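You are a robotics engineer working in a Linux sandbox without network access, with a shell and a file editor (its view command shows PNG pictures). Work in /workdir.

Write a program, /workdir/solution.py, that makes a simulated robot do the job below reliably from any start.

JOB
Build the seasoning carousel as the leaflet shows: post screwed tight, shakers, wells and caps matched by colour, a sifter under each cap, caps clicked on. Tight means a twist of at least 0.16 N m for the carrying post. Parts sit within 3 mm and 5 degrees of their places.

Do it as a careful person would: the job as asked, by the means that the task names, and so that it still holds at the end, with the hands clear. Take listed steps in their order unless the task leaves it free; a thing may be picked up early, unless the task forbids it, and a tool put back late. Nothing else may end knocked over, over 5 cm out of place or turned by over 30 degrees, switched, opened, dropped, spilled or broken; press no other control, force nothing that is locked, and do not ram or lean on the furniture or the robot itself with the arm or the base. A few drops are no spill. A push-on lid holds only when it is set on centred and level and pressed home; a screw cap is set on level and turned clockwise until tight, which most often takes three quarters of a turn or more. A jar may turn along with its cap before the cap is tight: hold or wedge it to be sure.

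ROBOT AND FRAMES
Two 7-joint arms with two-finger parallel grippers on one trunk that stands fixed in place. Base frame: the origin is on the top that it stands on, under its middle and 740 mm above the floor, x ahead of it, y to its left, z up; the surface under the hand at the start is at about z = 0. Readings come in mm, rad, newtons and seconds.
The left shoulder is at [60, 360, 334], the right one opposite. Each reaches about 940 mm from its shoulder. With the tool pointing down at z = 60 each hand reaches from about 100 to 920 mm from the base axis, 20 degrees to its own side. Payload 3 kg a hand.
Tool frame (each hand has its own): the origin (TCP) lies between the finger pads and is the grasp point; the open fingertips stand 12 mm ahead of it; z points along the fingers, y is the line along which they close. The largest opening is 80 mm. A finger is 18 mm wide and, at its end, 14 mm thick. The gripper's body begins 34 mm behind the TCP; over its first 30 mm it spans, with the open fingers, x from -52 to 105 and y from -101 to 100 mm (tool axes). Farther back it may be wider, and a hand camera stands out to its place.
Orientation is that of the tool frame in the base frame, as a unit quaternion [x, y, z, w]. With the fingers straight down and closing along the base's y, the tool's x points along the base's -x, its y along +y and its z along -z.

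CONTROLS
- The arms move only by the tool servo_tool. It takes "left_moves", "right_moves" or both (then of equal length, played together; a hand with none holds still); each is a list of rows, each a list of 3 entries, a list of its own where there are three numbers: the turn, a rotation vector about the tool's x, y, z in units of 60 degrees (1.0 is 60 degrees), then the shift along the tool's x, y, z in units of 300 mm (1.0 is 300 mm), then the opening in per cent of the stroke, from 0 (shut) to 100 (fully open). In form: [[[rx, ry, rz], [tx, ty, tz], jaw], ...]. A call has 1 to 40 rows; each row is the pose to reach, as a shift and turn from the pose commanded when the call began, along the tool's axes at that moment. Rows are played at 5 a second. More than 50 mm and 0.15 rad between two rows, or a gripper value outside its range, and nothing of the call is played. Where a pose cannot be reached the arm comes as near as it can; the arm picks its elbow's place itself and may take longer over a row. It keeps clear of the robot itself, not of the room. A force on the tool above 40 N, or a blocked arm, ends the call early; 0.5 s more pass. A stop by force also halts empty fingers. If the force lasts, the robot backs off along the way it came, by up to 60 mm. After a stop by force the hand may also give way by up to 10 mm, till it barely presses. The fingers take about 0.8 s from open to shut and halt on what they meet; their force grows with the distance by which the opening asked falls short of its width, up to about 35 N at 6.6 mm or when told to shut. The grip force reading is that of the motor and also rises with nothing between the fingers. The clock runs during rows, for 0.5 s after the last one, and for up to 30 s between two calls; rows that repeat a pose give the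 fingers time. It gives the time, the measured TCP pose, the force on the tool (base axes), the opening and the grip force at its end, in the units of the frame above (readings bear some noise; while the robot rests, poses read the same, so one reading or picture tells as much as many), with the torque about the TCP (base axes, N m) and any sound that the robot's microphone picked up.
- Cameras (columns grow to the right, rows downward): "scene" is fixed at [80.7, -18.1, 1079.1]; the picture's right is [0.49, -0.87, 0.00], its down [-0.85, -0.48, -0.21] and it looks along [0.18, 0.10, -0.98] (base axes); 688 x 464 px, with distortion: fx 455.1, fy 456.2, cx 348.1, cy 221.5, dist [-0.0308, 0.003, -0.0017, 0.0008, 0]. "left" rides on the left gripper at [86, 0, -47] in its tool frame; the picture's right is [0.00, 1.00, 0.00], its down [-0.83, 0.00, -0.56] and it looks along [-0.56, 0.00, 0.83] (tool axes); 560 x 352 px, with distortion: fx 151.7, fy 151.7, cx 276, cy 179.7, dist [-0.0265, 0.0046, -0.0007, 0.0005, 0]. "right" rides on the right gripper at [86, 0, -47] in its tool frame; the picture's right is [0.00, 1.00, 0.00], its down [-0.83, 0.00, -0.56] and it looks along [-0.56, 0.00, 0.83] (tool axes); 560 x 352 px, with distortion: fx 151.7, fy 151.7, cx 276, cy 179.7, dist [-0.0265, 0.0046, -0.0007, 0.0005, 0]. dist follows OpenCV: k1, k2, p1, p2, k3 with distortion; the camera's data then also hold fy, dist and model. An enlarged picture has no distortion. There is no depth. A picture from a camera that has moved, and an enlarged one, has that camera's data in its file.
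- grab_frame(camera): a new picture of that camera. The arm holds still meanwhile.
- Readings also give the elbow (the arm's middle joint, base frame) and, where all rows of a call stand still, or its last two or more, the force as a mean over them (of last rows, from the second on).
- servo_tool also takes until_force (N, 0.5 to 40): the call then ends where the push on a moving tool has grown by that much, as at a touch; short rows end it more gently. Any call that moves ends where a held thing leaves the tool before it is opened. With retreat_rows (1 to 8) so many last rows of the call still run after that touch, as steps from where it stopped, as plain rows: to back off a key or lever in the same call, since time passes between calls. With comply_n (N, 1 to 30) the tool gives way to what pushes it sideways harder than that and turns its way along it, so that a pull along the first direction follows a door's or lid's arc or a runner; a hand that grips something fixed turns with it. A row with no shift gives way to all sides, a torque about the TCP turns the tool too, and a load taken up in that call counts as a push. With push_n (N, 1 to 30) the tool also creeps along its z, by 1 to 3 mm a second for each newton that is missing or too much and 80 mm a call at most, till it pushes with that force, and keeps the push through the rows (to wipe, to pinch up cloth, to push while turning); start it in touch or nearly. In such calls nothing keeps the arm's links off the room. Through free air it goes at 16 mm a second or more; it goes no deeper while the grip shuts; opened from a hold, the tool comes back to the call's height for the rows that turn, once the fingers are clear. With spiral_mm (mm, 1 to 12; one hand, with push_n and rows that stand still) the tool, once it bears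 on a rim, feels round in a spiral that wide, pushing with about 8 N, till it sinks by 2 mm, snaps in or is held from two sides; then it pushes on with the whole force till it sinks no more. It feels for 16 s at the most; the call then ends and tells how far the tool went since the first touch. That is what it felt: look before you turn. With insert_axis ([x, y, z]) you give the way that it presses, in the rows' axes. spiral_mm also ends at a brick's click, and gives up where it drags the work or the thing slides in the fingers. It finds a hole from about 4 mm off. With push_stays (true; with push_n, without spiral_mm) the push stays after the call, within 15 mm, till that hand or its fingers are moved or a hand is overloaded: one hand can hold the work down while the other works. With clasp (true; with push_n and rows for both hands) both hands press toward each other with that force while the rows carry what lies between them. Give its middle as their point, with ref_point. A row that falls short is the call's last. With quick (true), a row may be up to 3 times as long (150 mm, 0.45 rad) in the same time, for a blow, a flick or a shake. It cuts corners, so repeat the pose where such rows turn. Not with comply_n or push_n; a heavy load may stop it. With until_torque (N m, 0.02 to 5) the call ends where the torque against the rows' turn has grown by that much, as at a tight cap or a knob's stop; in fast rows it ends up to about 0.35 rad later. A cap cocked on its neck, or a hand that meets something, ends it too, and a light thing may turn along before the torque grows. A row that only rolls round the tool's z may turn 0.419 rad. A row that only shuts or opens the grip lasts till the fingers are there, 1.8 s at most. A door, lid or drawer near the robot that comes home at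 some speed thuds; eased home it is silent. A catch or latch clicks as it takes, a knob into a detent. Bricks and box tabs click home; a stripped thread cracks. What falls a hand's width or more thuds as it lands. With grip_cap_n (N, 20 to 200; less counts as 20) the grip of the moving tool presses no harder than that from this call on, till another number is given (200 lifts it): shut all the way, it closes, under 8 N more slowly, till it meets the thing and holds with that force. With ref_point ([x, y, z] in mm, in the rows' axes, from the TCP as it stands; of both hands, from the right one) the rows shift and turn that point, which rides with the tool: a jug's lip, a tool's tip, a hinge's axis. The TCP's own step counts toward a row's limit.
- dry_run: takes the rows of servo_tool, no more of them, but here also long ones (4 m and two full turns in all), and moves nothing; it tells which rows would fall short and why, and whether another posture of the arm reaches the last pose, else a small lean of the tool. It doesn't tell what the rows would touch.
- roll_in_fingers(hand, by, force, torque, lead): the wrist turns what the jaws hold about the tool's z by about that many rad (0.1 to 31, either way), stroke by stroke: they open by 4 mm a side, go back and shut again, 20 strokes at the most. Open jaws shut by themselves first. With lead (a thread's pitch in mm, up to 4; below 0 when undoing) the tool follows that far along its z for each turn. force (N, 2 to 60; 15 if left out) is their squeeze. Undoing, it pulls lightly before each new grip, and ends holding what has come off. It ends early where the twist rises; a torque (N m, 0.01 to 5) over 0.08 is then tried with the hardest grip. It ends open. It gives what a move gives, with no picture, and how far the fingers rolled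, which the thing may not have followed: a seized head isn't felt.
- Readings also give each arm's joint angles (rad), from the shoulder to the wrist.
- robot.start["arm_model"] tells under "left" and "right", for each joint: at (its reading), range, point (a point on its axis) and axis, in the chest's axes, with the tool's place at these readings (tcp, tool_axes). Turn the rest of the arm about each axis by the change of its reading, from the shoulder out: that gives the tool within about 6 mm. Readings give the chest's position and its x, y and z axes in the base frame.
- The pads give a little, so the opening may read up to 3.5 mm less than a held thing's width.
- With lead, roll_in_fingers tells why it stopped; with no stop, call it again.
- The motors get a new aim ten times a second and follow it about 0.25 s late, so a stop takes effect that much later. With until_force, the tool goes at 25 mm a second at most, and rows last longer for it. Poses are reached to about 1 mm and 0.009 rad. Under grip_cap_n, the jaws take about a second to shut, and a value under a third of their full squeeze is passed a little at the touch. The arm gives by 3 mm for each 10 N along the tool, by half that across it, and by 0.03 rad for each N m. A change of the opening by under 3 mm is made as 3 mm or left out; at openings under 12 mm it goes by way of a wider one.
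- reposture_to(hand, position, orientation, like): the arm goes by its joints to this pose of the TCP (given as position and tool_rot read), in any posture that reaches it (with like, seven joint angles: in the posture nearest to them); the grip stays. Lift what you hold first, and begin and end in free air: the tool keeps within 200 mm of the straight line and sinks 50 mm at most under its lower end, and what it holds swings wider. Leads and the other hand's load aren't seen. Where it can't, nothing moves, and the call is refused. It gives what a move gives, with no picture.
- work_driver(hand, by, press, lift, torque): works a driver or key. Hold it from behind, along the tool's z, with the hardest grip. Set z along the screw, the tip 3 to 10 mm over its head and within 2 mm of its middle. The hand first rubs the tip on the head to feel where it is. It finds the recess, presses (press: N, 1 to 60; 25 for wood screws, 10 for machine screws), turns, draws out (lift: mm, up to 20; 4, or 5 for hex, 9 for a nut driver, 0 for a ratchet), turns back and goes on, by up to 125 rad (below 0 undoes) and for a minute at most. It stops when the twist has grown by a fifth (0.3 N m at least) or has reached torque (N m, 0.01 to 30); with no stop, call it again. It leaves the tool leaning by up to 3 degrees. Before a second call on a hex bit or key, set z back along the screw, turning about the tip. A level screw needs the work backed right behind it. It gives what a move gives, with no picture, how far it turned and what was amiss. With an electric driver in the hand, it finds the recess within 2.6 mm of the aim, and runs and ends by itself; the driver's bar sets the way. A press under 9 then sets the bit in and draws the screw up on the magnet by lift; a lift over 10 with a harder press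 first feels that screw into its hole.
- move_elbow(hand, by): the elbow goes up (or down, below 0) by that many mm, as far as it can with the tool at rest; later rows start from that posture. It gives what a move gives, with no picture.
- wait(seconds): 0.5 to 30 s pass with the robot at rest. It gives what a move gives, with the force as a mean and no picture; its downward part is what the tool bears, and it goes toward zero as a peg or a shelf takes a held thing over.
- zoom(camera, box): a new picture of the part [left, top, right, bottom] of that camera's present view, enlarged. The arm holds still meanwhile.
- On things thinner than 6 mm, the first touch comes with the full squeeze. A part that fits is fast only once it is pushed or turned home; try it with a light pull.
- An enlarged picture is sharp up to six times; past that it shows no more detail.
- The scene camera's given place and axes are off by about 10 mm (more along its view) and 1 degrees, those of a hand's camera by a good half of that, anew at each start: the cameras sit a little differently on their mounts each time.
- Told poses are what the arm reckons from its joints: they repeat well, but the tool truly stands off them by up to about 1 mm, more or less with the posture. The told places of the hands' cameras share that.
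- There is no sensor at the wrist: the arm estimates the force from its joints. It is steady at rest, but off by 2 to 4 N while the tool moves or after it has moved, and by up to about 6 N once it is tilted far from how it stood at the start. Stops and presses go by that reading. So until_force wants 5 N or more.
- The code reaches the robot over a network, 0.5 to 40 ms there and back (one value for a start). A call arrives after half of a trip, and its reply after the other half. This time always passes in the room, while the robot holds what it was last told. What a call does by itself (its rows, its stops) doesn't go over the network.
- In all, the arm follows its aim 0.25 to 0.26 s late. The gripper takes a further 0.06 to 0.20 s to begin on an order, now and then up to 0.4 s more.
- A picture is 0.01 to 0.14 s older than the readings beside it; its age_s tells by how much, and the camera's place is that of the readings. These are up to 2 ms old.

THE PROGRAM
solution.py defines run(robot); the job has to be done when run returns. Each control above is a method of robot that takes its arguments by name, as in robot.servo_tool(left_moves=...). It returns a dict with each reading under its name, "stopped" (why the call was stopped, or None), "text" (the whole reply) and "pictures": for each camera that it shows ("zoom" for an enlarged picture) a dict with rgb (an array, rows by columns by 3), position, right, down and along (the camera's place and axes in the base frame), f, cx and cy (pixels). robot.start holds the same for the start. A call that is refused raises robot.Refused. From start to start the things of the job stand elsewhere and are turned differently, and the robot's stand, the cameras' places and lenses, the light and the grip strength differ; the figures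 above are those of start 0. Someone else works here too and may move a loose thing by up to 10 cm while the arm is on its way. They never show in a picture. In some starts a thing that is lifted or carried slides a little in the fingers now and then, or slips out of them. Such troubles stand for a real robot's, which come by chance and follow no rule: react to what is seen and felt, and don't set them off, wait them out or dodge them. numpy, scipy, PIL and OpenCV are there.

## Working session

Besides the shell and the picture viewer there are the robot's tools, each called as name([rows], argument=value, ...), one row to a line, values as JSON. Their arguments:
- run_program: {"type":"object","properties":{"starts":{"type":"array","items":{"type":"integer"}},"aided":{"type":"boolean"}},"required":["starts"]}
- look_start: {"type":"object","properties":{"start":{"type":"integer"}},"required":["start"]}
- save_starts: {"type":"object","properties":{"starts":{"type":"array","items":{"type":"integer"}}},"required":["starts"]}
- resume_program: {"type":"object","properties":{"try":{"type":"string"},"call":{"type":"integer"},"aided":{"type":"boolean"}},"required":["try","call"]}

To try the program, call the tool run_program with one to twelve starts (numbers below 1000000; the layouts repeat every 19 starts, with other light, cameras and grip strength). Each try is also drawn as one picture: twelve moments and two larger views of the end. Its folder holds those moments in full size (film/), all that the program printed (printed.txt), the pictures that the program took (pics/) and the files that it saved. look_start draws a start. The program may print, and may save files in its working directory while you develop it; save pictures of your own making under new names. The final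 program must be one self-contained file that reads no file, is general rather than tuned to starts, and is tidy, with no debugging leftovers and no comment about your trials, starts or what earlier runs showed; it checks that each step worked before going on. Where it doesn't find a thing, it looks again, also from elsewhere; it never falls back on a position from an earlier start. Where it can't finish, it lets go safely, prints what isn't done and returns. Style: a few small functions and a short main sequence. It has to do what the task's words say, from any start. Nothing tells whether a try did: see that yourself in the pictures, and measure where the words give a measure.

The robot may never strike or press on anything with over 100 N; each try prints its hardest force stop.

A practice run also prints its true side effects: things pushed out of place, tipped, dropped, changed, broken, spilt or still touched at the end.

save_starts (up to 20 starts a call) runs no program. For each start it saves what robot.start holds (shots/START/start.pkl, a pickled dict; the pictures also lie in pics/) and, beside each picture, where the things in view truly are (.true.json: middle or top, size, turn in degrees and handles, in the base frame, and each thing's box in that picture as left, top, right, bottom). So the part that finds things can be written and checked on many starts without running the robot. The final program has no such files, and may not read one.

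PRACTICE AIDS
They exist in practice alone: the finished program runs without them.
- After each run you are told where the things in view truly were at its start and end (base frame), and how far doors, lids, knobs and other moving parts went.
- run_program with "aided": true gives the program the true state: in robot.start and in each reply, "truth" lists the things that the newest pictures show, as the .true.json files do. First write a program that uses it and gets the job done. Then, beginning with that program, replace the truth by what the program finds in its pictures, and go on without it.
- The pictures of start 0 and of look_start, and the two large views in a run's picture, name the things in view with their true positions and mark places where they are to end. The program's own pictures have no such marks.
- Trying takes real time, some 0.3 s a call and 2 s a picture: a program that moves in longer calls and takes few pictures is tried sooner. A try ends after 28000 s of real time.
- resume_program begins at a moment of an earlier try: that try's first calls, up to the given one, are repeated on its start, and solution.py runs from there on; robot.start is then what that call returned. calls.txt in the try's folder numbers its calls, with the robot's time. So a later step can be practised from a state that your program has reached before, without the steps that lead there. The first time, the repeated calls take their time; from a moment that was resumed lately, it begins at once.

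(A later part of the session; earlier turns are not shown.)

View /workdir/tmp/m1.png

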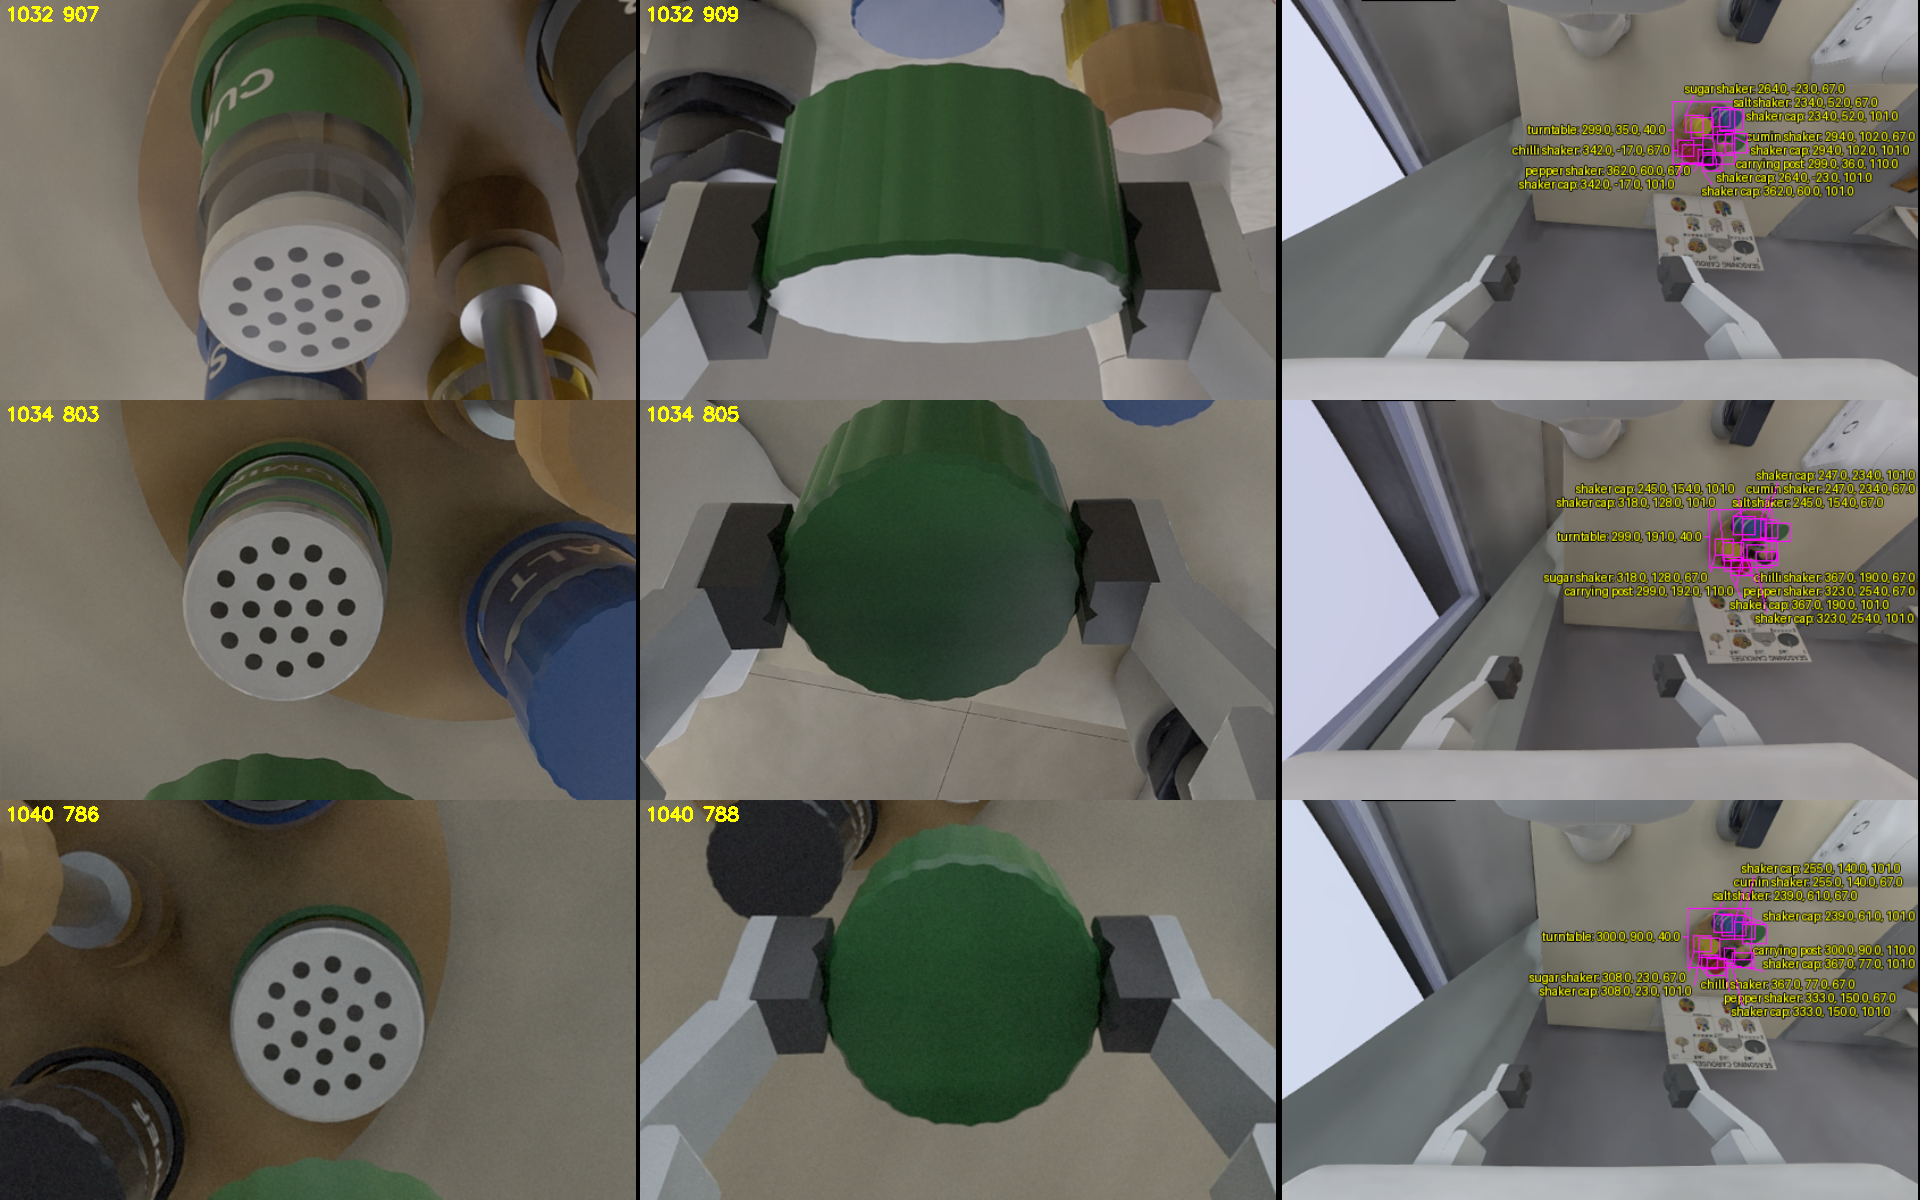

